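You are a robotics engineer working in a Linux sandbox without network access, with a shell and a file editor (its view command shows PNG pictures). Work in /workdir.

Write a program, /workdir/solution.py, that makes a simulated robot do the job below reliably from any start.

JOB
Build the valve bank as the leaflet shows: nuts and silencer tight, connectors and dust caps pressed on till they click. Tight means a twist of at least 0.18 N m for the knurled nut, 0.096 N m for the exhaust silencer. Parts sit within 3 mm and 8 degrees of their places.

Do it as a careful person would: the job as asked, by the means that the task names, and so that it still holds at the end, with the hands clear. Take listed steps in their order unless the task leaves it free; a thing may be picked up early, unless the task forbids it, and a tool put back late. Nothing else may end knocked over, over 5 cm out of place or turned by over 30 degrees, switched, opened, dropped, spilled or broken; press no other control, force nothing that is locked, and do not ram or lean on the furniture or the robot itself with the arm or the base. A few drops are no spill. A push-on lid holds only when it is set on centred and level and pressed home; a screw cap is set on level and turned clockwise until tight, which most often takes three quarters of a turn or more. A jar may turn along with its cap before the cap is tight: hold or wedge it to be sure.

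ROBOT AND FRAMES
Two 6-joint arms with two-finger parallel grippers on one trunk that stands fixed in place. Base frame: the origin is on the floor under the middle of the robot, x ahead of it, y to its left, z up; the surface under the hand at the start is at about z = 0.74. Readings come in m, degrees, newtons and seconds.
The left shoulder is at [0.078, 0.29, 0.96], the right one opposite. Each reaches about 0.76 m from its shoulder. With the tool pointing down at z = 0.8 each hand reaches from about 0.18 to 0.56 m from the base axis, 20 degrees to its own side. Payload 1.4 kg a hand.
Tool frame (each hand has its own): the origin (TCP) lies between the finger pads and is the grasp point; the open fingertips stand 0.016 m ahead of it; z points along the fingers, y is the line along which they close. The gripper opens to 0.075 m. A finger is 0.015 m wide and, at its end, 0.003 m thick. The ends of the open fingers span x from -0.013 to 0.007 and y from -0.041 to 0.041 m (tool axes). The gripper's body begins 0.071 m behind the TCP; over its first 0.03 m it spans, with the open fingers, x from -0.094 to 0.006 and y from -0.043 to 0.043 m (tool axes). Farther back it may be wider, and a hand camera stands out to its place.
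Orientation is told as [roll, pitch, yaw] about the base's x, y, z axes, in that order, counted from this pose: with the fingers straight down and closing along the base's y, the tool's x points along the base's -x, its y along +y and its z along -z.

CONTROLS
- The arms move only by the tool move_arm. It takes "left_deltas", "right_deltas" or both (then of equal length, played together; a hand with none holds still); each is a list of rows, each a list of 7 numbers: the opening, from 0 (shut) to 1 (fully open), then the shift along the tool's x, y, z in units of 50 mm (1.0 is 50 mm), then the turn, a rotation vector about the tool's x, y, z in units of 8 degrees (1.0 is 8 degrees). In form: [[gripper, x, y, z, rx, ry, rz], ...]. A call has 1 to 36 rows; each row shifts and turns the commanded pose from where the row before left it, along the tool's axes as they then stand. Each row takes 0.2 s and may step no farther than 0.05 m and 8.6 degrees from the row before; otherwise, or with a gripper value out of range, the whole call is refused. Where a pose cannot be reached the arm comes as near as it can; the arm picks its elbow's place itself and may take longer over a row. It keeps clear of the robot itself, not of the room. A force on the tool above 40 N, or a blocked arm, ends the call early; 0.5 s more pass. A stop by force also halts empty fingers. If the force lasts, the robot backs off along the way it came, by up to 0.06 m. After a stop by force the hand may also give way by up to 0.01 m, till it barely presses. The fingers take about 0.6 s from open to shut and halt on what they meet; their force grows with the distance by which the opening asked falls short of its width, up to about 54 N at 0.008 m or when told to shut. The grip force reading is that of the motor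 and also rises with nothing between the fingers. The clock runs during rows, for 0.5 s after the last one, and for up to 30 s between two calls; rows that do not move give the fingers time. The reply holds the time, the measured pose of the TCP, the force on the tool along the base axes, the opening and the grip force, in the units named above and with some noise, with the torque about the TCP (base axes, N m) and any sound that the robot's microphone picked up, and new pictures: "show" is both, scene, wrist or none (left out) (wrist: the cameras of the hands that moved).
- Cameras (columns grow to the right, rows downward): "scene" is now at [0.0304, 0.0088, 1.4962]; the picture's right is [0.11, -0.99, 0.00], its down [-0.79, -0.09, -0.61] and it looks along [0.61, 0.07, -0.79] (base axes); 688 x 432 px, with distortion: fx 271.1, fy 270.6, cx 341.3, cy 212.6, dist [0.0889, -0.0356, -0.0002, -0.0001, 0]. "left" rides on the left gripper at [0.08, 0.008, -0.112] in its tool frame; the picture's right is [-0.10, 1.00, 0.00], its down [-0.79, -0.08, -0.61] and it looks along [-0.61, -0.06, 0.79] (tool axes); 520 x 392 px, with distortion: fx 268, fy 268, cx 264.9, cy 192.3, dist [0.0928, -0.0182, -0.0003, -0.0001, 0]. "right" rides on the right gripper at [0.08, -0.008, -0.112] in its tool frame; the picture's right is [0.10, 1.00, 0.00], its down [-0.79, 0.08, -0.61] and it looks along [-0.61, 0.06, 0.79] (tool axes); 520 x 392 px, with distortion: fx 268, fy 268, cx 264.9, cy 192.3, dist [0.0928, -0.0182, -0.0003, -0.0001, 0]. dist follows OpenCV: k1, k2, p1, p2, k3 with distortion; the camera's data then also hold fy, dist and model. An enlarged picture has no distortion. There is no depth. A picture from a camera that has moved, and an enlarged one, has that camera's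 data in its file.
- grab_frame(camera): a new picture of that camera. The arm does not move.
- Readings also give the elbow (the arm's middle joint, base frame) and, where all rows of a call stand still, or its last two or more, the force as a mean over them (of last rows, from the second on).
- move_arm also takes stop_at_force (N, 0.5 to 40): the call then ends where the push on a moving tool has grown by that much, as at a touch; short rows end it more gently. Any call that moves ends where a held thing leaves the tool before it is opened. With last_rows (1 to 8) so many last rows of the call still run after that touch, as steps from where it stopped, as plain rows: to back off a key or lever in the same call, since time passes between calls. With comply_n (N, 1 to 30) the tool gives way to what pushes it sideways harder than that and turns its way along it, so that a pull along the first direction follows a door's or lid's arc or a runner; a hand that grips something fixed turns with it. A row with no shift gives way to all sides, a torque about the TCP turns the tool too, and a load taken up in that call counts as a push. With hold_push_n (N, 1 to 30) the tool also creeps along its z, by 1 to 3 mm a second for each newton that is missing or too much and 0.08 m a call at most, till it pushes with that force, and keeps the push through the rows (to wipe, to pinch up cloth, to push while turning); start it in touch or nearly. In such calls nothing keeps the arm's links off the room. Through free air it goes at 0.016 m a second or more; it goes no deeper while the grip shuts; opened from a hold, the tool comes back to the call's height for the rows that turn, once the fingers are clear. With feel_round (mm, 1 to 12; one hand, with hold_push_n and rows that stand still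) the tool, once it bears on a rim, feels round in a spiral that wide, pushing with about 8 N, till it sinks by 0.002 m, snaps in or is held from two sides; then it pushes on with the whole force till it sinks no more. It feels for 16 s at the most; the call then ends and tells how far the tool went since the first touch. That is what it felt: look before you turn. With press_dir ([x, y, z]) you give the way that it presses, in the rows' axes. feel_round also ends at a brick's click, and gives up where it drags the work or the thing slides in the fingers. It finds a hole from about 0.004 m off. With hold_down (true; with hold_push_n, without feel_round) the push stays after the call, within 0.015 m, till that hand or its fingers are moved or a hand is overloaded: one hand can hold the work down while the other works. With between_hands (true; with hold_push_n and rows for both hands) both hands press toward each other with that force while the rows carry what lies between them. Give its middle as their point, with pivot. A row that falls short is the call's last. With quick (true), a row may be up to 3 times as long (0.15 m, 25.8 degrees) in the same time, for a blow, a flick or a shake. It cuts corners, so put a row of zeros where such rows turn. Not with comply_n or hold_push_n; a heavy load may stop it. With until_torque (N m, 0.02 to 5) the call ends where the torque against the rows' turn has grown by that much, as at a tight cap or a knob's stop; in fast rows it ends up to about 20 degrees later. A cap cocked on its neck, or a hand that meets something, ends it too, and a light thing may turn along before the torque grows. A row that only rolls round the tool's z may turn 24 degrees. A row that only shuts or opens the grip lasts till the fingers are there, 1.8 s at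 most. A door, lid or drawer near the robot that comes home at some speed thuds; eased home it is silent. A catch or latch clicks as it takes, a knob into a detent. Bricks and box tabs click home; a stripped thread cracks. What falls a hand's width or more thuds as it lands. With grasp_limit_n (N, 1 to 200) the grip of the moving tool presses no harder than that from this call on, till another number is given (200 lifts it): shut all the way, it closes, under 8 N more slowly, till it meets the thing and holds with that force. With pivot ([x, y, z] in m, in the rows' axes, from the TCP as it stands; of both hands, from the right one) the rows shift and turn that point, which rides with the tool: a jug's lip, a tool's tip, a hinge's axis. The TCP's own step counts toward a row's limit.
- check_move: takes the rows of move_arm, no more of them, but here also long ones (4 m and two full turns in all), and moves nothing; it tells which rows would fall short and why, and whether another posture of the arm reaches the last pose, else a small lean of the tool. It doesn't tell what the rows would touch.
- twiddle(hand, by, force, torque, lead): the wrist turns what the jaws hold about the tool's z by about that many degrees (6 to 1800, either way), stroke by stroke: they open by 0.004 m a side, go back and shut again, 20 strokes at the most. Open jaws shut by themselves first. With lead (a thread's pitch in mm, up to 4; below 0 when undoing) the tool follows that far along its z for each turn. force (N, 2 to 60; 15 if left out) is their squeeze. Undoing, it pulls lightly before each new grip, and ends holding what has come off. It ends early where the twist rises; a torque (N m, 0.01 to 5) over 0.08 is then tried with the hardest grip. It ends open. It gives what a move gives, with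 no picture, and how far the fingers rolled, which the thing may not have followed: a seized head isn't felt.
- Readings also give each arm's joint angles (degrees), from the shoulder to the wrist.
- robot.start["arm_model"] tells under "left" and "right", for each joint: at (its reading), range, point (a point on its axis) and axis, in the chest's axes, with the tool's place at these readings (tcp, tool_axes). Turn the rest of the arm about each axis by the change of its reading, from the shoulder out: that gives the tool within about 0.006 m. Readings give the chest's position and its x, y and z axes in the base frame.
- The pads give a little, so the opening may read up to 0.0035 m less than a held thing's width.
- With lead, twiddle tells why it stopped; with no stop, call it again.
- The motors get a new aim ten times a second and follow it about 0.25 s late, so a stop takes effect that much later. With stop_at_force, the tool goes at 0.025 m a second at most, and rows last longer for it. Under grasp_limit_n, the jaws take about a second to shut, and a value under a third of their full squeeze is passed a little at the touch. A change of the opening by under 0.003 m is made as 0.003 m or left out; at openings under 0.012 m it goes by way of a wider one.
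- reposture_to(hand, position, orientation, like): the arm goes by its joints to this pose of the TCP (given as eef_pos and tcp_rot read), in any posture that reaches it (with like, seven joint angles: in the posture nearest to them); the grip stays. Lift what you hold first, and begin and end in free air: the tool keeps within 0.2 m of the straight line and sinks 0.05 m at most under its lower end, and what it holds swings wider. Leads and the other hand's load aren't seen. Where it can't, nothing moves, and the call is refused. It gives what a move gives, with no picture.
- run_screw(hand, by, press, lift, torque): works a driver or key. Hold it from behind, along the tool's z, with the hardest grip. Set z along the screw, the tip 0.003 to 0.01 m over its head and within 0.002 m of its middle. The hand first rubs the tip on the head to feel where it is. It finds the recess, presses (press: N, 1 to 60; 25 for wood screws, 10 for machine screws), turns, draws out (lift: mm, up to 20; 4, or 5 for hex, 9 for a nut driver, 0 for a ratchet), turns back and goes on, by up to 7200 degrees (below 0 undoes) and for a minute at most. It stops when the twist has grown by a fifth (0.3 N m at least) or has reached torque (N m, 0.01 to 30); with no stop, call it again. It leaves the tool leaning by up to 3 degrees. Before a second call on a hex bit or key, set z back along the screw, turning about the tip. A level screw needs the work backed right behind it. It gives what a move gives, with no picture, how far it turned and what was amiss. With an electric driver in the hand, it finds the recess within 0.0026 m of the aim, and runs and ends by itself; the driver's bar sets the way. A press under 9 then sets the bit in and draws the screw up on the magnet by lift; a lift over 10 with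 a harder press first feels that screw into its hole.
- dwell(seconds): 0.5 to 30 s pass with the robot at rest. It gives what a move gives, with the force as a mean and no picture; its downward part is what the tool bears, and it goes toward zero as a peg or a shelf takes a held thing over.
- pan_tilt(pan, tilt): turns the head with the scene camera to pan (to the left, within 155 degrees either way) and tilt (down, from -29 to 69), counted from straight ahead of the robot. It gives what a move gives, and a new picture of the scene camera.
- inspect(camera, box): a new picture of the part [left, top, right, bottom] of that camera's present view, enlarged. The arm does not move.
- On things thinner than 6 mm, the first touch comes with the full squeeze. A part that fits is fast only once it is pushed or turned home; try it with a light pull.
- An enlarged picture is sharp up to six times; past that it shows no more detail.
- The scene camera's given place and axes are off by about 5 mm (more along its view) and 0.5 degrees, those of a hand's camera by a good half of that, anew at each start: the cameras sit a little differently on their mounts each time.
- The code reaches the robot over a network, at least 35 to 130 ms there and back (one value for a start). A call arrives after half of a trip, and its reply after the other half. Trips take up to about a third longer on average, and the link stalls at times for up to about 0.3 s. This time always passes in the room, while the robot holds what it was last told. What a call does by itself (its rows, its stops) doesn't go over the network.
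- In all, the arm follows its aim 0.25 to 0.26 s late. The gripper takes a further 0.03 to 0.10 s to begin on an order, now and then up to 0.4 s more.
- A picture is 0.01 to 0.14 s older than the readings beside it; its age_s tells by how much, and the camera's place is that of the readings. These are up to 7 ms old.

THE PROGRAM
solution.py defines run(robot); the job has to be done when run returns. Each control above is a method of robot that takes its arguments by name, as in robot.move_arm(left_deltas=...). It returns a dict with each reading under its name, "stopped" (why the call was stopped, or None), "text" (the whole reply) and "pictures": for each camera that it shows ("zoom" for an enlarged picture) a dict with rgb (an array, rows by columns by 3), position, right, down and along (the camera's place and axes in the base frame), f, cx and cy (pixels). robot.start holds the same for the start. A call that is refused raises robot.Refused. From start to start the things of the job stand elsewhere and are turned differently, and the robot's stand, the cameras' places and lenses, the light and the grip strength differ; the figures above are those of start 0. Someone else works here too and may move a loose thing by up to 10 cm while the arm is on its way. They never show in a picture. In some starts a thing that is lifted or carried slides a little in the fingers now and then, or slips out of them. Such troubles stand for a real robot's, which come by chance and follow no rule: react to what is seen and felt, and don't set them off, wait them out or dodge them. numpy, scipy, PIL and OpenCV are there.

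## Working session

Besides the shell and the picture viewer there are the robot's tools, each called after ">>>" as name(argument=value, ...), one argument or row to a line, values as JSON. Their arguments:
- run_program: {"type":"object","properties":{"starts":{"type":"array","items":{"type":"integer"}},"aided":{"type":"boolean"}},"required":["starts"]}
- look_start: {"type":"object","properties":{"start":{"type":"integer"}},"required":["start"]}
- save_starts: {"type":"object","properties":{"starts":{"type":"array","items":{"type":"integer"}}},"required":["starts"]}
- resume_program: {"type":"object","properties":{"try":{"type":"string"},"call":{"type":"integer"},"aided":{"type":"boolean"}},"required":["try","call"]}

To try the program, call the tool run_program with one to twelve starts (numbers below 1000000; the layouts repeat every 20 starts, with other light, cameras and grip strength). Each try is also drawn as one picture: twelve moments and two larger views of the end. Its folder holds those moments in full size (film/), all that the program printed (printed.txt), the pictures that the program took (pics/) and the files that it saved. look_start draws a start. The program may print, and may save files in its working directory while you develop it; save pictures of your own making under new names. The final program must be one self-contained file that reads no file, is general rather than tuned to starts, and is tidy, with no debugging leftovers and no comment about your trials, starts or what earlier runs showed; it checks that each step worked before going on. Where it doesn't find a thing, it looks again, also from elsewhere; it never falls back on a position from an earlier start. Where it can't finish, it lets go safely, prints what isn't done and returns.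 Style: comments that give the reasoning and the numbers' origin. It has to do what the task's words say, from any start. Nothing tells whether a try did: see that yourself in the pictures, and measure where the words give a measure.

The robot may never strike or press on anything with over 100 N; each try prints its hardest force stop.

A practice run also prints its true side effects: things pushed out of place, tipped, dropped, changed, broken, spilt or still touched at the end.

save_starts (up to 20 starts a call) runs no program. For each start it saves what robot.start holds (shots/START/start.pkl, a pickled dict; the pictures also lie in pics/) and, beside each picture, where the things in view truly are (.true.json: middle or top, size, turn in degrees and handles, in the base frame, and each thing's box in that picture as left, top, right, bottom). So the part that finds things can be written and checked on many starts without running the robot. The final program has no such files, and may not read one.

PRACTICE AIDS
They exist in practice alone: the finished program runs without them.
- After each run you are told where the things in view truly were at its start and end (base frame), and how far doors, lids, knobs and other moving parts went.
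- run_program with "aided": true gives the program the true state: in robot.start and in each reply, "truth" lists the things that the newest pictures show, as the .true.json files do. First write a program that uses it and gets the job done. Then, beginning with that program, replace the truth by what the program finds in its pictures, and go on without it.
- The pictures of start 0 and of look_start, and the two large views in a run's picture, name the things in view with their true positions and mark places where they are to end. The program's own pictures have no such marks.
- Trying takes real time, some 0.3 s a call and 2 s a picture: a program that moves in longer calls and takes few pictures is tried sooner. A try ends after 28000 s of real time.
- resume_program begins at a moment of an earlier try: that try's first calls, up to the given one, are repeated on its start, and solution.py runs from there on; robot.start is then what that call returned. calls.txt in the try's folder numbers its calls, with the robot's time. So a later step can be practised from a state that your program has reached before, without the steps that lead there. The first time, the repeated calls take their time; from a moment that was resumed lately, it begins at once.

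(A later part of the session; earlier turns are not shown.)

```bash
cd /workdir; cat src/40_fit.py src/45_find.py
```

```text
# ---------------------------------------------------------------- fitting shapes to pictures

class Picture:
    """One picture with its lens. Points are told in the camera's frame (right, down, along)."""

    def __init__(self, data):
        self.rgb = np.ascontiguousarray(data["rgb"], np.uint8)
        self.height, self.width = self.rgb.shape[:2]
        self.focal = np.array([data["f"], data.get("fy", data["f"])], float)
        self.centre = np.array([data["cx"], data["cy"]]) - 0.5      # cx and cy count from the first pixel's corner
        self.k1, self.k2 = data["dist"][:2] if "dist" in data else (0.0, 0.0)
        self.camera = pose(1000 * np.array(data["position"]),
                           tidy_rot(np.array([data["right"], data["down"], data["along"]]).T))
        self.smooth = cv2.GaussianBlur(self.rgb.astype(np.float32), (0, 0), 0.7)
        # Most pixels lie on plain surfaces, so the median gradient is the grain's.
        self.grain = float(np.median(self._contrast(self.smooth[::3, 2:] - self.smooth[::3, :-2], self.smooth[::3, 1:-1])))

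    @staticmethod
    def _contrast(difference, level):
        """Colour difference, raised in the dark, where an edge of the same contrast is fainter."""
        return 10 * np.sqrt(difference ** 2 @ np.ones(3, np.float32) / (level @ np.full(3, 1 / 3, np.float32) + 20))

    def pixels(self, points):
        flat = points[..., :2] / np.maximum(points[..., 2:], 1e-6)
        r2 = np.minimum((flat ** 2).sum(axis=-1, keepdims=True), 4.0)
        return flat * (1 + self.k1 * r2 + self.k2 * r2 ** 2) * self.focal + self.centre

    def rays(self, pixels):
        bent = (np.asarray(pixels, float) - self.centre) / self.focal
        flat = bent
        for _ in range(6):
            r2 = (flat ** 2).sum(axis=-1, keepdims=True)
            flat = bent / (1 + self.k1 * r2 + self.k2 * r2 ** 2)
        return np.concatenate([flat, np.ones_like(flat[..., :1])], axis=-1)

    def inside(self, pixels, margin=3):
        return ((pixels > margin) & (pixels < (self.width - 1 - margin, self.height - 1 - margin))).all(axis=-1)

    def box_round(self, point, span):
        """The box to enlarge for span mm across at a point; enlarging is sharp up to six times."""
        size = np.array([self.width, self.height], float)
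        half = size / 2 * np.clip(span * self.focal[0] / point[2] / self.width, 1 / 6, 0.999)
        middle = np.clip(self.pixels(point), half, size - half)
        return [int(round(v)) for v in (*(middle - half), *(middle + half))]

    def colours(self, pixels):
        pixels = np.asarray(pixels, np.float32)
        flat = pixels.reshape(len(pixels), -1, 2)
        out = cv2.remap(self.smooth, flat, None, cv2.INTER_LINEAR, borderMode=cv2.BORDER_REPLICATE)
        return out.reshape(pixels.shape[:-1] + (3,))

    def profiles(self, pixels, normals, reach):
        """Edge strength across each pixel's edge, from -reach to reach, averaged over 5 px along it."""
        across = np.arange(-reach - 1, reach + 2)[None, :, None] * normals[:, None]
        along = (normals[:, ::-1] * (-1, 1))[:, None]
        colour = sum(self.colours(pixels[:, None] + across + k * along) for k in (-2, -1, 0, 1, 2)) / 5
        return self._contrast(colour[:, 2:] - colour[:, :-2], colour[:, 1:-1])

    def nearest_edges(self, pixels, normals, reach):
        """Distance from each pixel to the likeliest edge along its normal, and that edge's weight."""
        strength = self.profiles(pixels, normals, reach + 1)
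        before, here, after = strength[:, :-2], strength[:, 1:-1], strength[:, 2:]
        floor = 1.2 * self.grain + 1.5
        weight = np.where((here >= before) & (here > after) & (here > floor), 1 - (floor / np.maximum(here, floor)) ** 0.7, 0)
        offset = np.arange(-reach, reach + 1) + 0.5 * (after - before) / np.maximum(2 * here - before - after, 1e-6)
        best = np.argmax(weight * np.exp(-1.5 * np.minimum(offset / reach, 3) ** 2), axis=1)
        rows = np.arange(len(best))
        return np.clip(offset[rows, best], -reach - 1, reach + 1), weight[rows, best]


def visible_edges(picture, shape, at, blockers=()):
    """Indices of the shape's edge points that this picture shows, with all points and tangents.

    at is the shape's pose in the camera's frame; blockers are (shape, pose, margin) in front of it.
    """
    eye = inverse(at)[:3, 3]
    points, tangents = shape.edges(eye)
    seen = carry(at, points)
    steep = np.linalg.norm(np.cross(unit(points - eye), tangents), axis=1) > 0.25     # not seen end on
    index = np.flatnonzero((seen[:, 2] > 30) & picture.inside(picture.pixels(seen)) & steep)
    for other, other_at, margin in blockers:
        back = inverse(other_at)
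        index = index[~other.hides(carry(back, seen[index]), back[:3, 3], margin)]
    return index[~shape.hides(points[index], eye)], points, tangents


def edge_normals(picture, at, points, tangents):
    pixels = picture.pixels(carry(at, points))
    along = unit(picture.pixels(carry(at, points + 0.05 * tangents)) - pixels)
    return pixels, along[:, ::-1] * (1, -1)


def slide_onto(picture, shape, at, reach, blockers=(), about=(0, 0, 0)):
    """Turn the view so that the shape's edges best cover the picture's, trying all shifts up to reach mm."""
    index, points, tangents = visible_edges(picture, shape, at, blockers)
    if len(index) < 10:
        return at
    index = index[::max(1, len(index) // 500)]
    pixels, normals = edge_normals(picture, at, points[index], tangents[index])
    middle = carry(at, about)
    reach_px = reach * picture.focal[0] / middle[2]
    shrink = max(1.0, reach_px / 20)         # search on a coarser picture when the way is long
    low = np.maximum(pixels.min(axis=0) - reach_px - 4 * shrink, 0).astype(int)
    high = (pixels.max(axis=0) + reach_px + 4 * shrink).astype(int)
    small = picture.smooth[low[1]:high[1], low[0]:high[0]]
    small = cv2.resize(small, None, fx=1 / shrink, fy=1 / shrink, interpolation=cv2.INTER_AREA)
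    gx, gy = (cv2.Sobel(small, cv2.CV_32F, *order, scale=0.25) for order in ((1, 0), (0, 1)))
    span = int(reach_px / shrink) + 1
    spots = np.round((pixels - low + 0.5) / shrink - 0.5).astype(int)
    sector = np.round(np.arctan2(normals[:, 1], normals[:, 0]) / np.pi * 8).astype(int) % 8
    score = np.zeros((2 * span + 1,) * 2, np.float32)
    for k in np.unique(sector):
        c, s = math.cos(k * np.pi / 8), math.sin(k * np.pi / 8)
        # An edge counts only as far as it runs the right way, and a strong one little more than a weak one.
        match = picture._contrast(c * gx + s * gy, small) - picture._contrast(c * gy - s * gx, small)
        match = np.tanh(np.maximum(match, 0) / (2 * picture.grain + 8)).astype(np.float32)
        match = np.pad(cv2.GaussianBlur(match, (0, 0), 1.0), (span, span + 1))
        for u, v in spots[sector == k]:
            score += match[v:v + 2 * span + 1, u:u + 2 * span + 1]
    v, u = np.unravel_index(np.argmax(score), score.shape)
    anchor = np.median(pixels, axis=0)
    a, b = unit(picture.rays([anchor, anchor + (np.array([u, v]) - span) * shrink]))
    at = nudged(at, np.r_[0, 0, 0, np.cross(a, b)], (0, 0, 0))
    return slide_onto(picture, shape, at, reach / 8, blockers, about) if shrink > 1.5 else at


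class Fit:
    """A fitted pose, its covariance (steps in the camera's frame) and the share of edge points found."""

    def __init__(self, at, covariance, share, count):
        self.at, self.covariance, self.share, self.count = at, covariance, share, count

    def merit(self):
        return self.share if self.count > 30 else 0.0


def spread(shift, degrees, axes=None):
    """Inverse covariance of a pose from its standard errors along and about the given axes."""
    weights = np.diag(1 / np.r_[np.broadcast_to(shift, 3), np.radians(np.broadcast_to(degrees, 3))] ** 2)
    both = np.kron(np.eye(2), np.eye(3) if axes is None else axes)
    return both @ weights @ both.T


def fit_shape(pictures, shape, start, prior, trust, blockers=(), reaches=(6, 4, 3, 2, 2)):
    """Pose of a shape in the frame of the camera that took all the pictures.

    The pose is drawn toward prior with the inverse covariance trust. Each round matches the edge
    points to edges within a reach (px), then solves with outliers weighted down.
    """
    at = start
    normal_matrix, found, total = trust, 0, 0
    for reach in reaches:
        matches = []
        for picture in pictures:
            index, points, tangents = visible_edges(picture, shape, at, blockers)
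            if len(index):
                pixels, normals = edge_normals(picture, at, points[index], tangents[index])
                offset, weight = picture.nearest_edges(pixels, normals, reach)
                matches.append((picture, points[index], normals, pixels + offset[:, None] * normals, weight))
        for _ in range(3):
            normal_matrix, pull, found, total = trust.copy(), trust @ gap(at, prior), 0, 0
            for picture, points, normals, targets, weight in matches:
                seen = carry(at, points)
                pixels = picture.pixels(seen)
                error = ((targets - pixels) * normals).sum(axis=1)
                slope = np.stack([((picture.pixels(seen + 0.01 * e) - pixels) * normals).sum(axis=1) / 0.01
                                  for e in np.eye(3)], axis=1)
                jacobian = np.c_[slope, np.cross(seen - at[:3, 3], slope)]
                # An edge is good to 0.3 px and the model to 0.06 mm; neighbours share their errors,
                # so some eight points count as one.
                variance = 0.3 ** 2 + (0.06 * picture.focal[0] / seen[:, 2]) ** 2
                w = weight / (1 + error ** 2 / (variance + (reach / 4) ** 2)) ** 2 / variance / 8
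                normal_matrix += jacobian.T @ (w[:, None] * jacobian)
                pull += jacobian.T @ (w * error)
                found += np.count_nonzero((weight > 0.1) & (error ** 2 < 6 * variance))
                total += len(error)
            at = nudged(at, np.linalg.solve(normal_matrix, pull))
    return Fit(at, np.linalg.inv(normal_matrix), found / max(total, 1), total)


def search_shape(picture, shape, prior, covariance, blockers=(), enough=0.7):
    """Fit a shape from a rough pose: where it is expected and, unless that fits well, wherever it could be."""
    trust = np.linalg.inv(covariance)
    sideways = math.sqrt(np.linalg.eigvalsh(covariance[:2, :2])[-1])
    best = None
    if sideways < 1.5:
        best = fit_shape([picture], shape, prior, prior, trust, blockers)
    twist = math.sqrt(covariance[5, 5])
    for roll in (0, 1, -1, 2, -2) if twist > 0.015 else (0,):
        if best and best.share > enough:
            break
        start = slide_onto(picture, shape, nudged(prior, np.r_[0, 0, 0, 0, 0, roll * twist]), 4 + 3 * sideways, blockers)
        for reaches in ((12, 10, 8, 6, 4, 3, 2, 2), (5, 4, 3, 2)):
            fit = fit_shape([picture], shape, start, prior, trust / 2, blockers, reaches)
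            fit = fit_shape([picture], shape, fit.at, prior, trust, blockers, reaches=(2,))
            if not best or fit.share > best.share:
                best = fit
            if best.share > enough:
                break
    return best


def search_leaning(picture, shape, prior, blockers, round_part):
    """Fit a part that may have tipped by up to some 25 degrees, and shifted by some millimetres."""
    axes = prior[:3, :3]
    trust = spread(4, (15, 15, 0.01 if round_part else 8), axes)
    fits = []
    for lean, count in ((0, 1), (9, 6), (20, 10)):
        for angle in np.arange(count) * 2 * np.pi / count:
            tip = axes @ np.radians((lean * math.cos(angle), lean * math.sin(angle), 0))
            start = slide_onto(picture, shape, nudged(prior, np.r_[0, 0, 0, tip]), 14, blockers)
            fits.append(fit_shape([picture], shape, start, prior, trust, blockers, reaches=(12, 10, 8, 6, 4, 3, 2, 2)))
        if max(map(Fit.merit, fits)) > 0.8:
            break
    return max(fits, key=Fit.merit)


# ---------------------------------------------------------------- the kinds of part

class Kind:
    """What the robot knows of a kind of part. Its frame has the origin in the middle of its underside."""

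    def __init__(self, name, make, height, width, hold, squeeze, top, period=0, stand=0.0, pitch=0.0, black=()):
        self.name = name
        self.shape, self.rough = make(0.6 if height < 29 else 0.9), make(1.5)
        self.height, self.width = height, width
        self.hold = np.array(hold, float)       # where the fingertips grip it
        self.squeeze = squeeze                  # newtons
        self.top = top                          # rings of colour on its top: (inner, outer radius, colour)
        self.period = period                    # degrees after which it looks the same; 0 if round
        self.stand = stand                      # height of its origin over the board
        self.pitch = pitch                      # of its thread
        self.black = np.reshape(black, (-1, 3))    # places on it that are black and tell its front from its back
        self.middle = np.array([0, 0, height / 2])


def washer(name, radius, height, bore, squeeze, colour, pitch=0.0):
    return Kind(name, lambda step: washer_shape(step, radius, height, bore), height, 2 * radius,
                (-1.5, 0, 2.2), squeeze, [(0, bore - 1.5, "shade"), (bore + 2, radius - 2, colour)], pitch=pitch)


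def coil(colour):
    return Kind(colour + " coil", coil_shape, 42, 36, (4, 0, 22), 30,
                [(0, 3.5, "shade"), (6.5, 9, "grey"), (12, 16, colour)], period=360)


SILENCER = Kind("silencer", silencer_shape, 28, 18.25, (-1.5, 0, 2.5), 20, [(0, 4, "brown")], period=60, stand=10, pitch=1.0)
CAP = Kind("dust cap", cap_shape, 14, 18, (-1.5, 0, 3), 20, [(0, 7, "yellow")])
SPACER = washer("spacer", 14, 9, 5.3, 20, "steel")
COILS = [coil(colour) for colour in ("black", "blue", "green")]     # from the left, as on the leaflet
RING = washer("seal ring", 12.5, 8, 5.3, 10, "red")
NUT = washer("nut", 13, 13, 4.3, 25, "brass", pitch=1.25)
CONNECTOR = Kind("connector", connector_shape, 30, 28, (0, 0, 17), 45, [(0, 2.5, "orange"), (6, 11, "grey")], period=360,
                 black=[(x, 6.5 * math.cos(a), 17 + 6.5 * math.sin(a)) for x in (19, 22, 25) for a in np.arange(0, 6.2, 0.4)])
KINDS = [SILENCER, CAP, SPACER, *COILS, RING, NUT, CONNECTOR]


class Part:
    def __init__(self, kind, at):
        self.kind, self.at = kind, at
        self.strayed = False                    # it has left its place, and perhaps its board


# ---------------------------------------------------------------- finding the parts from the head

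# Hue (degrees), saturation and value, with the block's top taken as white. The ranges lie round
# what the head camera showed in several lights; the boards have value 0.8, the bench hue 171.
ANY = (-999, 999)
COLOURS = {
    "shade": (ANY, ANY, (0, 0.55)),
    "black": (ANY, (0, 0.45), (0, 0.42)),
    "grey": (ANY, (0, 0.22), (0.45, 0.88)),
    "steel": (ANY, (0, 0.2), (0.8, 1.25)),
    "red": ((-15, 14), (0.5, 1), (0.5, 9)),
    "orange": ((15, 36), (0.45, 1), (0.8, 9)),
    "brown": ((18, 37), (0.45, 1), (0.35, 1)),
    "brass": ((35, 47), (0.5, 0.78), (0.68, 1.08)),
    "yellow": ((43, 58), (0.7, 1), (0.92, 9)),
    "green": ((115, 153), (0.38, 1), (0.45, 9)),
    "blue": ((205, 240), (0.45, 1), (0.55, 9)),
}


def to_hsv(rgb):
    hsv = cv2.cvtColor(np.float32(rgb).reshape(1, -1, 3), cv2.COLOR_RGB2HSV).reshape(rgb.shape)
    hsv[..., 0] = wrapped(hsv[..., 0] - 120) + 120          # keep the reds together
    return hsv


def has_colour(hsv, name):
    return np.all([(hsv[..., k] >= low) & (hsv[..., k] <= high) for k, (low, high) in enumerate(COLOURS[name])], axis=0)


def coverage(picture, shape, at):
    """How well the shape's edges lie on edges of the picture, 0 to 1."""
    index, points, tangents = visible_edges(picture, shape, at)
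    if len(index) < 20:
        return 0.0
    offset, weight = picture.nearest_edges(*edge_normals(picture, at, points[index], tangents[index]), 2)
    return float(np.mean(weight * np.exp(-offset ** 2 / 2)))


class Head:
    """The scene camera. The bank defines the room: the camera is placed by where it sees the bank."""

    TILT = 56.0                 # puts the bench, from 0.25 to 0.75 m ahead, in the middle of the view
    BANK_AREA = (510.0, 0.0, BLOCK_Z)

    def __init__(self, robot):
        self.robot = robot
        self.lens = Picture(robot.pan_tilt(pan=0.0, tilt=self.TILT)["pictures"]["scene"])
        self.camera = self.lens.camera
        self.white = None

    def tile(self, point, span=500):
        box = self.lens.box_round(carry(inverse(self.camera), point), span)
        return Picture(self.robot.inspect(camera="scene", box=box)["pictures"]["zoom"])

    def find_bank(self):
        """The bank's pose, or None. It is bolted level, so its fitted height and lean correct the camera."""
        shape, back = bank_shape(2.0), inverse(self.lens.camera)
        doubt = np.linalg.inv(spread((35, 35, 7), (0.6, 0.6, 5), back[:3, :3]))
        for shift in ((0, 0, 0), (0, 130, 0), (0, -130, 0), (-100, 0, 0), (100, 0, 0)):
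            guess = pose(np.add(self.BANK_AREA, shift))
            picture = self.tile(guess[:3, 3])
            fit = search_shape(picture, shape, back @ guess, doubt)
            if fit.share > 0.6:
                seen = picture.camera @ fit.at
                bank = pose((*seen[:2, 3], BLOCK_Z), yawed(yaw_of(seen)))
                self.camera = bank @ inverse(fit.at)
                bare = [(x, y, 0) for x in (-25, -15) for y in (-100, -40, -32, 32, 40, 98)]
                self.white = np.median(picture.colours(picture.pixels(carry(fit.at, bare))), axis=0)
                return bank
        return None

    def survey(self, kinds, built, bank):
        """The parts of these kinds that stand upright on the bench, as a list of Part."""
        found, back = [], inverse(bank)
        for x, y in [(x, y) for x in (390, 600) for y in (340, 0, -340)]:
            picture = self.tile((x, y, MAT_Z))
            hsv = to_hsv(picture.smooth / self.white)
            for kind in kinds:
                found += [self.examine(picture, kind, top) for top in self.tops(picture, hsv, kind)
                          if not built.hides(carry(back, [top]), carry(back, self.camera[:3, 3]), 3.0)[0]]
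        parts = []
        for rating, part in sorted(found, key=lambda entry: -entry[0]):     # tiles overlap: keep the best sighting
            if rating > 0.52 and all(np.linalg.norm((part.at - other.at)[:2, 3]) > 15 for other in parts):
                parts.append(part)
        return parts

    def tops(self, picture, hsv, kind):
        """Places where the kind's rings of colour show, in a map of the plane of its top at 1 mm a pixel."""
        z = MAT_Z + kind.stand + kind.height
        frame = np.array([(0, 0), (1, 0), (1, 1), (0, 1)]) * (picture.width, picture.height)
        rays = picture.rays(frame) @ self.camera[:3, :3].T
        corners = self.camera[:2, 3] + rays[:, :2] * (z - self.camera[2, 3]) / rays[:, 2:]
        low = corners.min(axis=0)
        size = tuple(int(v) for v in np.minimum(corners.max(axis=0) - low, 1000))
        warp = cv2.getPerspectiveTransform(np.float32(frame), np.float32(corners - low))
        radius = np.hypot(*np.mgrid[-17:18, -17:18])
        score = 1.0
        for inner, outer, colour in kind.top:
            ring = np.float32((radius >= inner) & (radius <= outer))
            score *= cv2.filter2D(cv2.warpPerspective(np.float32(has_colour(hsv, colour)), warp, size), -1, ring / ring.sum())
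        score = cv2.GaussianBlur(score, (0, 0), 1.0)
        while score.max() > 0.4:
            row, column = np.unravel_index(np.argmax(score), score.shape)
            yield np.array([low[0] + column, low[1] + row, z])
            score[max(row - 18, 0):row + 19, max(column - 18, 0):column + 19] = 0

    def examine(self, picture, kind, top):
        """The best fit of the kind standing under this top: the share of its edges found, and the part."""
        back = inverse(self.camera)
        trust = spread((3, 3, 0.5), (0.5, 0.5, 6 if kind.period else 0.5), back[:3, :3])
        guesses = [back @ pose(top - kind.height * UP, yawed(yaw)) for yaw in np.arange(0, kind.period or 1, 10)]
        guesses.sort(key=lambda at: -coverage(picture, kind.rough, at) - self.blackness(picture, kind, at))
        fits = [fit_shape([picture], kind.rough, slide_onto(picture, kind.rough, at, 12), at, trust, reaches=(6, 5, 4, 3, 2, 2))
                for at in guesses[:3]]
        best = max(fits, key=lambda fit: fit.share + self.blackness(picture, kind, fit.at))
        seen = self.camera @ best.at
        whole = picture.inside(picture.pixels(carry(best.at, kind.rough.points))).all()
        return best.share * whole, Part(kind, pose((*seen[:2, 3], MAT_Z + kind.stand), yawed(yaw_of(seen))))

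    def blackness(self, picture, kind, at):
        """A bonus of up to 0.3 for a pose that puts the kind's black places on black."""
        shown = kind.black[~kind.rough.hides(kind.black, inverse(at)[:3, 3], -2.0)]
        if not len(shown):
            return 0.0
        return 0.3 * has_colour(to_hsv(picture.colours(picture.pixels(carry(at, shown))) / self.white), "black").mean()
```

```bash
cd /workdir; cat src/50_hand.py src/55_plan.py
```

```text
# ---------------------------------------------------------------- an arm and its hand

class Mishap(Exception):
    """A step went wrong in a way that another try may mend."""


def skew(v):
    return np.array([[0, -v[2], v[1]], [v[2], 0, -v[0]], [-v[1], v[0], 0]])


def hand_rot(yaw, tilt):
    """Tool axes with the fingers leaning outward by tilt degrees, in the direction yaw."""
    return yawed(yaw) @ turn((0, -math.radians(tilt), 0)) @ TOOL_DOWN


class Chain:
    """The arm's kinematics, from robot.start["arm_model"]; the third entry there is no joint."""

    JOINTS = [0, 1, 3, 4, 5, 6]

    def __init__(self, model, chest):
        self.home = np.radians(model["at"])[self.JOINTS]
        self.limits = np.radians(model["range"])[self.JOINTS]
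        self.points = carry(chest, 1000 * np.array(model["point"])[self.JOINTS])
        self.axes = unit(np.array(model["axis"])[self.JOINTS]) @ chest[:3, :3].T
        self.tool = chest @ pose(1000 * np.array(model["tcp"]), tidy_rot(np.array(model["tool_axes"]).T))

    def forward(self, q):
        """The tool's pose and its Jacobian."""
        frame, points, axes = np.eye(4), [], []
        for point, axis, angle in zip(self.points, self.axes, q - self.home):
            points.append(carry(frame, point))
            axes.append(frame[:3, :3] @ axis)
            rot = turn(axis * angle)
            frame = frame @ pose(point - rot @ point, rot)
        tool = frame @ self.tool
        return tool, np.vstack([np.cross(axes, tool[:3, 3] - np.array(points)).T, np.transpose(axes)])

    def solve(self, target, q):
        """Joint angles for a tool pose, from a first guess, and the mm by which they miss it."""
        scale = np.array([1, 1, 1, 200, 200, 200.0])
        for _ in range(40):
            tool, jacobian = self.forward(q)
            miss, jacobian = scale * gap(tool, target), scale[:, None] * jacobian
            if np.linalg.norm(miss) < 0.02:
                break
            step = np.linalg.solve(jacobian.T @ jacobian + 10 * np.eye(6), jacobian.T @ miss)
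            q = np.clip(q + step * min(1, 0.3 / np.abs(step).max()), *self.limits.T)
        return q, float(np.linalg.norm(miss))

    def slack(self, target, q):
        """Degrees left before the elbow is straight or a wrist joint is at its end; below 0 out of reach."""
        q, miss = self.solve(target, q)
        q = np.degrees(q)
        return -miss if miss > 0.5 else min(q[2] - 12, 2 * (88 - abs(q[3])), 2 * (88 - abs(q[4] - 90)), 118 - abs(q[5]))


class PoseError:
    """Kalman filter for the step from the tool's read pose to its true one, fed by the hand's pictures.

    The step is linear in: an offset of each joint, an offset of the whole arm, the sag of the three
    pitch joints, the play in the base joint, a smooth rest (random waves over the joint angles) and
    a passing rest that is forgotten as the arm moves on. The sizes are those seen when the hands'
    cameras were located on the bank from a few dozen poses.
    """

    PLAY = math.radians(0.14)
    PASSING = np.array([0.5, 0.5, 0.6, 0.002, 0.002, 0.0015])

    def __init__(self, chain):
        self.chain = chain
        random = np.random.default_rng(0)
        self.waves = random.normal(size=(24, 6)) / 0.6
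        self.phases = random.uniform(0, 2 * np.pi, 24)
        self.state = np.zeros(6 + 6 + 4 + 3 + 1 + 6 * 24)
        self.covariance = np.eye(len(self.state))
        self.state[19] = 2.5                # the play is scaled so that its usual size is 2.5 deviations
        self.joints, self.play = chain.home, 0.0

    def play_at(self, q):
        """The base joint's link lags its motor: -1 to 1 across the play."""
        return float(np.clip(self.play - (q[0] - self.joints[0]) / self.PLAY, -1, 1))

    def kept(self, q):
        return math.exp(-np.abs(q - self.joints).max() / math.radians(25))

    def features(self, q):
        tool, jacobian = self.chain.forward(q)
        arm = tool[:3, 3] - (490, 0, BLOCK_Z)
        whole = np.c_[np.eye(6, 3) * 5, np.r_[np.cross(UP, arm), UP] * 0.01]
        lever = np.abs(jacobian[2, 1:4]) / (450, 250, 150)      # the load's lever on each pitch joint
        waves = np.cos(self.waves @ q + self.phases) / math.sqrt(12)
        return np.c_[np.diag(self.PASSING) * self.kept(q), jacobian * math.radians(2.2), whole,
                     jacobian[:, 1:4] * lever * math.radians(1.0), jacobian[:, 0] * self.play_at(q) * self.PLAY / 2.5,
                     np.kron(waves, np.diag([1, 1, 1, 0.002, 0.002, 0.002]))]

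    def at(self, q):
        return self.features(q) @ self.state

    def moved(self, q, forget=0.0):
        kept = self.kept(q) * (1 - forget)
        self.state[:6] *= kept
        self.covariance[:6] *= kept
        self.covariance[:, :6] *= kept
        self.covariance[:6, :6] += (1 - kept ** 2) * np.eye(6)
        self.play, self.joints = self.play_at(q), q

    def learn(self, link, before, after, step):
        """Take in a fit that moved link @ state by step and shrank its covariance from before to after."""
        gain = self.covariance @ link.T @ np.linalg.inv(before)
        self.state = self.state + gain @ step
        self.covariance = self.covariance - gain @ (before - after) @ gain.T


class Hand:
    """Moves are given as true poses of the tool; the pose error is taken off before they are sent."""

    # From pressing a fingertip on the block: the joints' stiffness (N mm per radian), and the
    # share of the way to the aim by which the readings run ahead of the links.
    STIFFNESS = np.array([80.0, 80, 80, 10, 10, 10]) * 1000
    FLEX = 0.09

    def __init__(self, robot, side):
        self.robot, self.side = robot, side
        start = robot.start
        chest = pose(1000 * np.array(start["chest position"]), tidy_rot(np.array(start["chest axes"]).T))
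        self.chain = Chain(start["arm_model"][side], chest)
        self.error = PoseError(self.chain)
        self.clicked = False
        self.take(start)
        self.aim = self.read
        self.opening = self.width
        self.load = None                    # the Part that the hand holds, in the tool's frame
        self.lens = Picture(start["pictures"][side])
        self.nominal_mount = inverse(self.lens.camera) @ self.read  # the tool in the camera's frame
        self.mount = self.nominal_mount
        # Up and out to the side, where it hides nothing from the head.
        self.home = pose((285, math.copysign(460, self.chain.points[0, 1]), 1003), hand_rot(0, 12))

    # ---- readings

    def take(self, reply):
        key = self.side + "_"
        if key + "eef_pos" not in reply:
            return reply
        rot = Rotation.from_euler("xyz", reply[key + "tcp_rot"], degrees=True).as_matrix() @ TOOL_DOWN
        self.set_read(pose(1000 * np.array(reply[key + "eef_pos"]), rot))
        self.width = 1000 * reply[key + "grip_width"]
        self.force = np.array(reply[key + "contact_force"])
        self.torque = np.array(reply[key + "ft_torque"])
        self.stopped = reply["stopped"]
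        self.rest = None
        self.reply = reply
        return reply

    def set_read(self, read):
        self.read = read
        self.joints = self.chain.solve(read, self.error.joints)[0]
        self.error.moved(self.joints)

    @property
    def tool(self):
        return nudged(self.read, self.error.at(self.joints) - self.FLEX * gap(self.read, self.aim))

    @property
    def camera(self):
        return self.tool @ inverse(self.mount)

    @property
    def parked(self):
        return np.linalg.norm(gap(self.tool, self.home)[:3]) < 60

    def twist(self, point):
        """The torque (N m) that resists a clockwise turn about the vertical through a point of the room."""
        return self.torque[2] + np.cross(self.tool[:3, 3] - point, self.force)[2] / 1000

    def reading_for(self, target):
        q, read = self.joints, nudged(target, -self.error.at(self.joints))
        for _ in range(2):
            q = self.chain.solve(read, q)[0]
            read = nudged(target, -self.error.at(q))
        return read

    def slack(self, target):
        q = self.chain.solve(target, self.chain.home)[0]
        return self.chain.slack(nudged(target, -self.error.at(q)), q)

    def leaning(self, read, point, push):
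        """The aim at which a tool held at this reading bears straight down with push (N) at a point of its own."""
        q = self.chain.solve(read, self.joints)[0]
        tool, jacobian = self.chain.forward(q)
        force = -push * UP
        wrench = np.r_[force, np.cross(tool[:3, :3] @ point, force)]
        return self.chain.forward(q + jacobian.T @ wrench / self.STIFFNESS)[0] if push else read

    # ---- moving

    def row(self, a, b):
        step = inverse(a) @ b
        return [float(v) for v in (min(self.opening / FULL_OPENING, 1), *step[:3, 3] / 50, *np.degrees(turn_vector(step[:3, :3])) / 8)]

    def send(self, aims, **options):
        """Play one row for each aim."""
        for first in range(0, len(aims), 36):
            batch = aims[first:first + 36]
            rows = [self.row(a, b) for a, b in zip([self.aim] + batch, batch)]
            reply = self.take(self.robot.move_arm(**{self.side + "_deltas": rows}, **options))
            self.aim = batch[-1]
            self.clicked |= any(word in str(reply.get("heard")) for word in ("snap", "click"))
            if self.stopped or "out of reach" in reply["text"]:
                self.aim = self.read        # the robot's own aim starts again from about here
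                raise Mishap(self.stopped or "a pose was out of reach")

    def renew_aim(self):
        """Set the robot's aim anew, in free air.

        Rows are steps from that aim, which can't be read. It is lost after a stop, and over some
        hundred calls it creeps millimetres away from the one reckoned here.
        """
        before = gap(self.read, self.aim)  #D
        angles = Rotation.from_matrix(self.aim[:3, :3] @ TOOL_DOWN).as_euler("xyz", degrees=True)
        try:
            self.take(self.robot.reposture_to(hand=self.side, position=(self.aim[:3, 3] / 1000).tolist(),
                                              orientation=angles.tolist(), like=list(self.reply[self.side + "_joint angles"])))
        except self.robot.Refused as refusal:
            log("  REFUSED renew", refusal)  #D
            pass                            # the old aim still serves; the next renewal mends it
        log("  renew", g6(before), g6(gap(self.read, self.aim)))  #D

    @staticmethod
    def between(a, b, step, degrees=8.0):
        way = gap(a, b)
        count = max(1, math.ceil(np.linalg.norm(way[:3]) / step), math.ceil(np.degrees(np.linalg.norm(way[3:])) / degrees))
        return [nudged(a, way * k / count) for k in range(1, count + 1)]

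    def move(self, *targets, step=30.0, **options):
        """Straight lines through the targets, easing into the last one."""
        aims = [self.aim]
        for target in targets:
            aims += self.between(aims[-1], self.reading_for(target), step)
        aims[-1:] = [nudged(aims[-2], share * gap(aims[-2], aims[-1])) for share in (0.6, 0.9, 1.0, 1.0)]
        self.send(aims[1:], **options)

    def settle(self, target, level=0.5, height=1.0, tries=8, point=FINGERTIP):
        """Correct the aim until a point of the tool is within these mm of where the target has it."""
        for _ in range(tries + 1):
            miss = carry(target, point) - carry(self.tool, point)
            if math.hypot(*miss[:2]) < level and abs(miss[2]) < height:
                return True
            if _ < tries:
                aim = nudged(self.aim, 0.7 * gap(self.read, self.reading_for(target)))
                self.send(self.between(self.aim, aim, 10.0) + [aim])
        return False

    def grip(self, opening, **options):
        self.opening = opening
        self.send([self.aim] * 2, **options)

    def holds(self):
        """Whether the load is still there. The pads give by up to 3.5 mm; a hexagon's corners add 2.8 mm."""
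        if self.load and not -4 < self.width - self.load.kind.width < 3.5:
            self.load = None
        return self.load is not None

    def relax(self):
        """Take the aim back to where the hand is, so that it doesn't spring when it lets go."""
        for _ in range(2):
            if np.linalg.norm(gap(self.aim, self.read) * (1, 1, 1, 200, 200, 200)) > 5:
                self.send(self.between(self.aim, self.read, 15, 4) + [self.read])

    def rise(self, height):
        self.move(raised(self.tool, height / 3), raised(self.tool, height), step=12)

    def let_go(self):
        self.relax()
        self.load = None
        self.grip(self.width + 11)

    def wiggle(self, radius):
        """Circle the aim. The joints' friction and give take up about half of the radius."""
        centre = self.aim
        angles = np.linspace(0, 4 * np.pi, 17)
        radii = radius * np.minimum(1, np.minimum(angles, 4 * np.pi - angles) / np.pi)
        self.send([nudged(centre, np.r_[r * math.cos(a), r * math.sin(a), 0, 0, 0, 0]) for r, a in zip(radii, angles)])
        log("    wiggle", radius)  #D

    # ---- looking

    def picture(self, point=None, span=None):
        """A picture of the hand's camera: the whole view, or span mm across round a point of the room."""
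        if point is None:
            picture = Picture(self.take(self.robot.grab_frame(camera=self.side))["pictures"][self.side])
        else:
            box = self.lens.box_round(carry(inverse(self.camera), point), span)
            picture = Picture(self.take(self.robot.inspect(camera=self.side, box=box))["pictures"]["zoom"])
        # A picture comes without readings, but the camera's place in it tells how the arm has crept on.
        if self.rest is None:
            self.rest = inverse(picture.camera) @ self.read
        self.set_read(picture.camera @ self.rest)
        return picture

    def blockers(self, margin=1.0, load=True):
        out = [(gripper_solids(round(self.width)), self.mount, margin)]
        if self.load and load:
            out.append((self.load.kind.rough, self.mount @ self.load.at, margin))
        return out

    def calibrate(self):
        """Find where the camera sits on its mount, from the outline of the open fingers."""
        pictures = [self.picture(), self.picture(carry(self.tool, (-5, 0, -8)), 130)]
        outline = finger_outline()
        start = pose(slide_onto(pictures[0], outline, self.nominal_mount, 8)[:3, 3], self.nominal_mount[:3, :3])
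        self.mount = fit_shape(pictures, outline, start, self.nominal_mount, spread(2.5, 0.25), reaches=(8, 6, 4, 3, 2, 2)).at

    def sight(self, picture, shape, where, doubt=None, others=(), least=0.5):
        """Fit a shape that stands at about where (covariance doubt), learn from it, and return its pose.

        None if less than the least share of its edges is found.
        """
        camera = self.camera
        back = inverse(camera)
        prior = back @ where
        to_camera = np.kron(np.eye(2), back[:3, :3])
        lever = np.eye(6)
        lever[:3, 3:] = -skew(where[:3, 3] - self.read[:3, 3])
        link = -to_camera @ lever @ self.error.features(self.joints)
        own = np.linalg.inv(spread(0.1, 0.04)) + (0 if doubt is None else doubt)
        before = link @ self.error.covariance @ link.T + to_camera @ own @ to_camera.T
        blockers = self.blockers() + [(other, back @ at, 0.5) for other, at in others]
        fit = search_shape(picture, shape, prior, before, blockers)
        self.last_fit = fit  #D
        if fit.merit() < least:
            return None
        self.error.learn(link, before, fit.covariance, gap(prior, fit.at))
        return self.camera @ fit.at


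# ---------------------------------------------------------------- choosing how to hold a part
# With the fingers straight down the arms don't reach the bank, so they lean outward. A part keeps
# its lean in the fingers from the board to its seat, so one tilt has to suit both places.

TILTS = range(15, 55, 5)
CLEAR_Z = BLOCK_Z + TUBE_TOP        # the highest things on the bank


def grasp(kind, tilt):
    """The tool's pose in the frame of a part that it grips across y."""
    rot = hand_rot(0, tilt)
    return pose(kind.hold - rot @ FINGERTIP, rot)


def variants(kind, at):
    """The poses that this one can't be told from."""
    return [spun(at, yaw) for yaw in range(0, 360, kind.period or 10)]


def awkwardness(hand, tool, rise, opening, obstacles):
    """0 for a tool pose that is reached with ease, as is the pose rise above it; infinite if out of the question.

    What lies lower than the fingertips is what the part itself stands on.
    """
    near = obstacles[(np.linalg.norm(obstacles - tool[:3, 3], axis=1) < 190) & (obstacles[:, 2] > carry(tool, FINGERTIP)[2] + 2)]
    points = np.vstack([carry(inverse(raised(tool, height)), near) for height in (0, rise / 4, rise / 2)])
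    room = gripper_solids(round(opening), True).distance(points)
    slack = min(hand.slack(tool), hand.slack(raised(tool, rise))) if room > 0.5 else 0
    return max(0.0, 28 - slack) ** 2 / 30 + 3 * max(0.0, 4 - room) ** 2 if slack > 4 else math.inf


def best_variant(hand, kind, at, hold, rise, opening, obstacles, liked_yaw):
    """The variant of a part's pose that is easiest to reach with the tool at hold in its frame, as (cost, pose)."""
    best = (math.inf, at)
    for option in sorted(variants(kind, at), key=lambda option: abs(wrapped(yaw_of(option) - liked_yaw))):
        cost = 0.05 * abs(wrapped(yaw_of(option) - liked_yaw))
        if cost < min(best[0], 7):
            cost += awkwardness(hand, option @ hold, rise, opening, obstacles)
            best = min(best, (cost, option), key=lambda entry: entry[0])
    return best


def heading(hand, at):
    """The yaw in which the arm reaches out to a pose."""
    x, y = at[:2, 3] - hand.chain.points[0, :2]
    return math.degrees(math.atan2(y, x))


def best_stroke(hand, kind, seat, opening, obstacles):
    """The longest easy clockwise stroke about a seat, as (tilt, first yaw, last yaw)."""
    best = (-math.inf, None)
    for tilt in TILTS:
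        first = None
        for yaw in range(120, -130, -10):
            tool = pose(seat[:3, 3], yawed(yaw)) @ grasp(kind, tilt)
            if awkwardness(hand, tool, 10, opening, obstacles) > 5:
                first = None
                continue
            first = yaw if first is None else first
            merit = min(first - yaw, 140) - 1.5 * tilt - 0.1 * abs(min(first, yaw + 140) + yaw)
            best = max(best, (merit, (tilt, min(first, yaw + 140), yaw)), key=lambda entry: entry[0])
    if best[1] is None:
        raise Mishap("there is no room to turn it")
    return best[1]


def aloft(hand, tool):
    """The pose over this one at which the hand and its load pass over everything, drawn in as far as reach demands."""
    lowest = carry(tool, FINGERTIP)[2]
    if hand.load:
        lowest = min(lowest, (tool @ hand.load.at)[2, 3] - hand.load.kind.stand)
    out = raised(tool, max(0.0, CLEAR_Z + 22 - lowest))     # a loaded arm hangs up to 10 mm low
    inward = unit((hand.chain.points[0] - out[:3, 3]) * (1, 1, 0))
    options = [nudged(out, np.r_[way * inward, 0, 0, 0]) for way in range(0, 100, 8)]
    return out if hand.slack(out) > 12 else max(options, key=lambda option: min(hand.slack(option), 12))
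```

```bash
cd /workdir; sed -n 1,270p src/60_job.py
```

```text
# ---------------------------------------------------------------- the job

class Step:
    """One part to be fitted. Heights are those of the part over its seat."""

    def __init__(self, name, kind, seat, gates, inside, let_go=0.0, torque=None, click=False, on=None):
        self.name, self.kind = name, kind
        self.seat = seat                # in the frame of the bank, or of the base's part
        self.base = None
        self.gates = gates              # where it meets an edge on its way down, the highest first
        self.inside = inside            # below this it has passed them all
        self.let_go = let_go
        self.torque, self.click = torque, click
        self.on = on                    # the step that has to be done first
        self.hand = None                # the hand that has taken its part
        self.source = None              # where that part stood
        self.ways = []                  # the (hand, tilt) of each try
        self.engaged = False            # the part is past its gates
        self.wary = False               # its thread has resisted: turn it only in short steps
        self.fast = not (torque or click)       # tight, clicked or in need of neither
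        self.at = None                  # its pose in the room, once it is fitted


def leaflet():
    """The steps in the leaflet's order, each row from the left."""
    def row(name, kinds, x, z, gates, inside, below=(None,) * 3, **more):
        return [Step(f"{side} {name}", kind, pose((x, y, z)), gates, inside, on=on, **more)
                for side, y, kind, on in zip(("left", "middle", "right"), STATIONS, kinds, below)]

    shoulder = 58.7         # where the tube widens under its thread
    # The torques are those asked for, 0.096 and 0.18 N m, and 0.12 or more for the reading's friction.
    silencer = Step("silencer", SILENCER, pose((*EXHAUST, 0)), [8], 6.0, torque=0.22)
    caps = row("dust cap", [CAP] * 3, NIPPLE_X, 5, [NIPPLE_TOP - 5], 4.5, click=True)
    # The spacer slides the last 12 mm by itself: lower down, the coil's guide pins are in the fingers' way.
    spacers = row("spacer", [SPACER] * 3, 0, 0, [TUBE_TOP, shoulder], 14, let_go=12)
    coils = row("coil", COILS, 0, 9, [TUBE_TOP - 9, shoulder - 9], 2.0, spacers)
    rings = row("seal ring", [RING] * 3, 0, 51, [TUBE_TOP - 51, shoulder - 51], 2.0, coils)
    nuts = row("nut", [NUT] * 3, 0, 59, [TUBE_TOP - 59], 9.0, rings, torque=0.34)
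    connectors = row("connector", [CONNECTOR] * 3, 0, 0, [6.5], 3.5, nuts, click=True)
    for connector, base in zip(connectors, coils):      # a coil has some play between its pins
        connector.base, connector.seat = base, pose((PLUG_X, 0, PLUG_Z))
    return [silencer, *caps, *spacers, *coils, *rings, *nuts, *connectors]


class Job:
    TRIES = 6

    def __init__(self, robot):
        self.robot = robot
        self.hands = [Hand(robot, side) for side in ("left", "right")]
        self.steps = leaflet()
        self.head = self.bank = None
        self.loose = []                 # the parts on the bench
        self.surveyed = False           # whether that list can be trusted
        self.acquainted = set()

    # ---- knowing the room

    def survey(self):
        self.park(*self.hands)
        if self.bank is None:
            self.head = Head(self.robot)
            self.bank = self.head.find_bank()
            if self.bank is None:
                raise Mishap("the manifold is not in sight")
        wanted = [kind for kind in KINDS if any(step.kind is kind and step.at is None for step in self.steps)]
        before, self.loose = self.loose, self.head.survey(wanted, self.built(), self.bank)
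        for part in self.loose if before else ():
            part.strayed = not any(np.linalg.norm((old.at - part.at)[:2, 3]) < 5 and not old.strayed for old in before)
        self.surveyed = True
        log("survey p%d" % self.robot.pics, self.bank[:3, 3], len(self.loose), *["%s %s %.0f;" % (p.kind.name, p.at[:2, 3].round(), yaw_of(p.at)) for p in self.loose])  #D

    @staticmethod
    def park(*hands):
        for hand in hands:
            if not hand.parked:
                hand.move(aloft(hand, hand.tool), hand.home, step=45)

    def built(self, without=None):
        """The bank with what has been fitted to it."""
        shape = bank_shape(1.5)
        for done in self.steps:
            if done.at is not None and done is not without:
                shape.add(done.kind.rough, inverse(self.bank) @ done.at)
        return shape

    def obstacles(self, without=None):
        things = [(self.built(), self.bank)] + [(part.kind.rough, part.at) for part in self.loose if part is not without]
        return np.vstack([carry(at, shape.edges(np.array([-500.0, 0, 500]))[0]) for shape, at in things])

    def look_at_bank(self, hand, others=()):
        """Correct the hand's pose by a picture of the bank; others are things that may hide it."""
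        before = hand.tool  #D
        seen = hand.sight(hand.picture(), self.built(), self.bank, others=others, least=0.42)
        log("  bank p%d" % self.robot.pics, seen is not None, round(hand.last_fit.share, 2), hand.last_fit.count, g6(gap(before, hand.tool)))  #D
        return seen is not None

    def acquaint(self, hand):
        """Before a hand first works, learn how its camera sits and how far its readings are off."""
        side = np.sign(hand.chain.points[0, 1])
        views = [((430, 130 * side, 930), -25 * side, 10), ((470, 0, 900), -35 * side, 30), ((470, 60 * side, 890), 15 * side, 15)]
        hand.opening = FULL_OPENING
        sightings = 0
        for number, (place, yaw, tilt) in enumerate(views):
            hand.move(pose(place, hand_rot(yaw, tilt)), step=45)
            if number == 0:
                hand.calibrate()
                log("calibrate", hand.side, g6(gap(inverse(hand.nominal_mount), inverse(hand.mount))))  #D
            sightings += self.look_at_bank(hand)
        if sightings < 2:
            raise Mishap(f"the {hand.side} hand's camera doesn't find the manifold")
        own = [part for part in self.loose if part.at[1, 3] * side > 0]
        if own:
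            board = pose((*np.mean([part.at[:2, 3] for part in own], axis=0), MAT_Z))
            shape = Shape()
            for part in own:
                shape.add(part.kind.rough, inverse(board) @ part.at)
            for yaw, tilt in ((-15 * side, 10), (20 * side, 30)):
                hand.move(pose(board[:3, 3] + (-25, 0, 150), hand_rot(yaw, tilt)), step=45)
                before = hand.tool  #D
                hand.sight(hand.picture(), shape, board, np.linalg.inv(spread((6, 6, 0.7), (0.2, 0.2, 0.7))), least=0.42)
                log("  board p%d" % self.robot.pics, round(hand.last_fit.share, 2), hand.last_fit.count, g6(gap(before, hand.tool)))  #D
        self.acquainted.add(hand.side)

    # ---- choosing

    def seat_of(self, step):
        return (step.base.at if step.base else self.bank) @ step.seat

    def best_seat(self, hand, step, hold, obstacles):
        """The turn of the seat that is easiest to reach with this hold, as (cost, pose)."""
        above = raised(self.seat_of(step), step.let_go)
        cost, to = best_variant(hand, step.kind, above, hold, CLEAR_Z + 12 - above[2, 3], step.kind.width + 10,
                                obstacles, 30 if step.torque else 0)
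        return cost, raised(to, -step.let_go)

    def choose(self, step):
        """The easiest way to do a step, as (hand, part, tilt, the turn of the part's pose to grip it by)."""
        kind, best = step.kind, (math.inf,)
        for part in self.loose:
            if part.kind is not kind:
                continue
            obstacles = self.obstacles(without=part)
            for hand in self.hands:
                if part.at[1, 3] * np.sign(hand.chain.points[0, 1]) < -130:
                    continue
                for tilt in TILTS:
                    # Steep views are better, near parts go first, and what has failed gives way to something new.
                    cost = 0.15 * tilt + 0.01 * part.at[0, 3] + 3 * step.ways.count((hand, tilt))
                    hold = grasp(kind, tilt)
                    if cost < best[0]:
                        more, at = best_variant(hand, kind, part.at, hold, kind.height + 15, kind.width + 16,
                                                obstacles, heading(hand, part.at))
                        cost += more
                    if cost < best[0]:
                        cost += self.best_seat(hand, step, hold, obstacles)[0]
                        best = min(best, (cost, hand, part, tilt, at), key=lambda entry: entry[0])
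        if best[0] == math.inf:
            raise Mishap(f"no {kind.name} is found that can be taken to its seat")
        log("choose %.1f" % best[0], best[1].side, best[2].at[:2, 3].round(), "tilt", best[3], "yaw %.0f" % yaw_of(best[4]))  #D
        return best[1:]

    # ---- taking a part

    def look_at_part(self, hand, part, at, error, span):
        """The pose of a part that stands within about error mm of at. The boards are 4 mm thick."""
        kind, (drop, lean) = part.kind, (3.0, 3.0) if part.strayed else (0.5, 0.2)
        doubt = np.linalg.inv(spread((error, error, drop), (lean, lean, error if kind.period else 0.01)))
        picture = hand.picture(carry(at, kind.middle), span)
        seen = hand.sight(picture, kind.shape, at, doubt, least=0.6)
        log("  part p%d" % self.robot.pics, round(hand.last_fit.share, 2), hand.last_fit.count, seen is not None and g6(gap(at, seen)))  #D
        if seen is None:
            raise Mishap(f"the {kind.name} is not where it was")
        return seen

    def fetch(self, step):
        """Pick up a part for this step. It may have been moved, so the hand looks as it comes down."""
        if not self.surveyed:
            self.survey()
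        hand, part, tilt, at = self.choose(step)
        self.park(*[other for other in self.hands if other is not hand])
        if hand.side not in self.acquainted:
            self.acquaint(hand)
        kind, hold = part.kind, grasp(part.kind, tilt)
        hand.opening = kind.width + 16
        over = kind.height - kind.hold[2] + 12
        hand.move(aloft(hand, hand.tool), aloft(hand, at @ hold), raised(at @ hold, over), step=40)
        hand.renew_aim()
        at = self.look_at_part(hand, part, at, 6, kind.width + 80)
        hand.move(raised(at @ hold, over), raised(at @ hold, 4), step=15)
        at = self.look_at_part(hand, part, at, 1.5, kind.width + 45)
        hand.move(at @ hold)
        step.ways.append((hand, tilt))
        self.take_hold(hand, kind, at, hold, 1.0, 0.9)
        self.loose.remove(part)
        step.hand, step.source = hand, at
        hand.rise(25)
        self.look_at_load(hand)

    @staticmethod
    def take_hold(hand, kind, at, hold, level, height):
        """Shut the fingers, which stand round a part, once they are within these mm of their place."""
        hand.settle(at @ hold, level, height)
        log("  settle", carry(at @ hold, FINGERTIP) - carry(hand.tool, FINGERTIP))  #D
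        held = Part(kind, inverse(hand.tool) @ at)
        hand.grip(0, grasp_limit_n=kind.squeeze)
        hand.load = held
        if not hand.holds():
            raise Mishap(f"the fingers have missed the {kind.name}")

    def look_at_load(self, hand):
        """Measure how the part lies in the fingers: it may have slid."""
        kind = hand.load.kind
        if not hand.holds():
            raise Mishap(f"the {kind.name} has left the fingers")
        guess = hand.mount @ hand.load.at
        picture = hand.picture(carry(hand.camera @ guess, kind.middle), kind.width + 45)
        doubt = np.linalg.inv(spread(2, (4, 4, 4 if kind.period else 0.01), guess[:3, :3]))
        fit = search_shape(picture, kind.shape, guess, doubt, hand.blockers(load=False))
        if fit.share < 0.75:
            log("  LEANING?", round(fit.share, 2))  #D
            fit = max(fit, search_leaning(picture, kind.shape, guess, hand.blockers(load=False), not kind.period), key=Fit.merit)
        log("  load p%d" % self.robot.pics, round(fit.share, 2), fit.count, g6(gap(hand.camera @ guess, hand.camera @ fit.at)), "w %.1f" % hand.width)  #D
        if fit.merit() < 0.6:
            raise Mishap(f"the {kind.name} lies askew in the fingers")
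        hand.load.at = inverse(hand.mount) @ fit.at

    def put_back(self, hand, step):
        """Set the part down where it came from, to take it afresh."""
        kind, hold = step.kind, inverse(hand.load.at)
        at = best_variant(hand, kind, raised(step.source, 3), hold, 20, kind.width + 10, self.obstacles(), heading(hand, step.source))[1]
        hand.move(aloft(hand, hand.tool), aloft(hand, at @ hold), raised(at @ hold, 12 + kind.stand), step=30)
        hand.settle(raised(at @ hold, 2 + kind.stand), 1.0, 1.5)
        hand.settle(raised(at @ hold, -2), 1.0, 1.0, 4)
        hand.let_go()
        hand.rise(kind.height + 10)
        step.hand, self.surveyed = None, False

    # ---- setting it on

    @staticmethod
    def tool_for(hand, seat, height):
        return raised(seat, height) @ inverse(hand.load.at)

    @staticmethod
    def offset(hand, seat):
        """Where the held part is from its seat, along the room's axes."""
        return (hand.tool @ hand.load.at)[:3, 3] - seat[:3, 3]

    def reachable_seat(self, hand, step):
        """The seat to take the held part to; a part that has slid too far for any is put back."""
        cost, seat = self.best_seat(hand, step, inverse(hand.load.at), self.obstacles())
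        if cost == math.inf:
            self.put_back(hand, step)
            raise Mishap(f"the {step.kind.name} can't be set on as it lies in the fingers")
        return seat

    def set_on(self, hand, step):
        """Take the held part over its seat, look from there, and lower it past its gates."""
        seat = self.reachable_seat(hand, step)
        over = self.tool_for(hand, seat, max(step.gates[0] + 12, step.kind.stand + CLEAR_Z + 10 - seat[2, 3]))
        hand.move(aloft(hand, hand.tool), aloft(hand, over), over, step=35)
        self.look_at_bank(hand)
        hand.clicked = False
        for _ in range(2):
            hand.move(self.tool_for(hand, seat, step.gates[0] + 10), step=20)
            if not self.look_at_bank(hand):
                raise Mishap("the bank is not seen from over the seat")
            if step.base:
                self.measure_again(hand, step.base)
```

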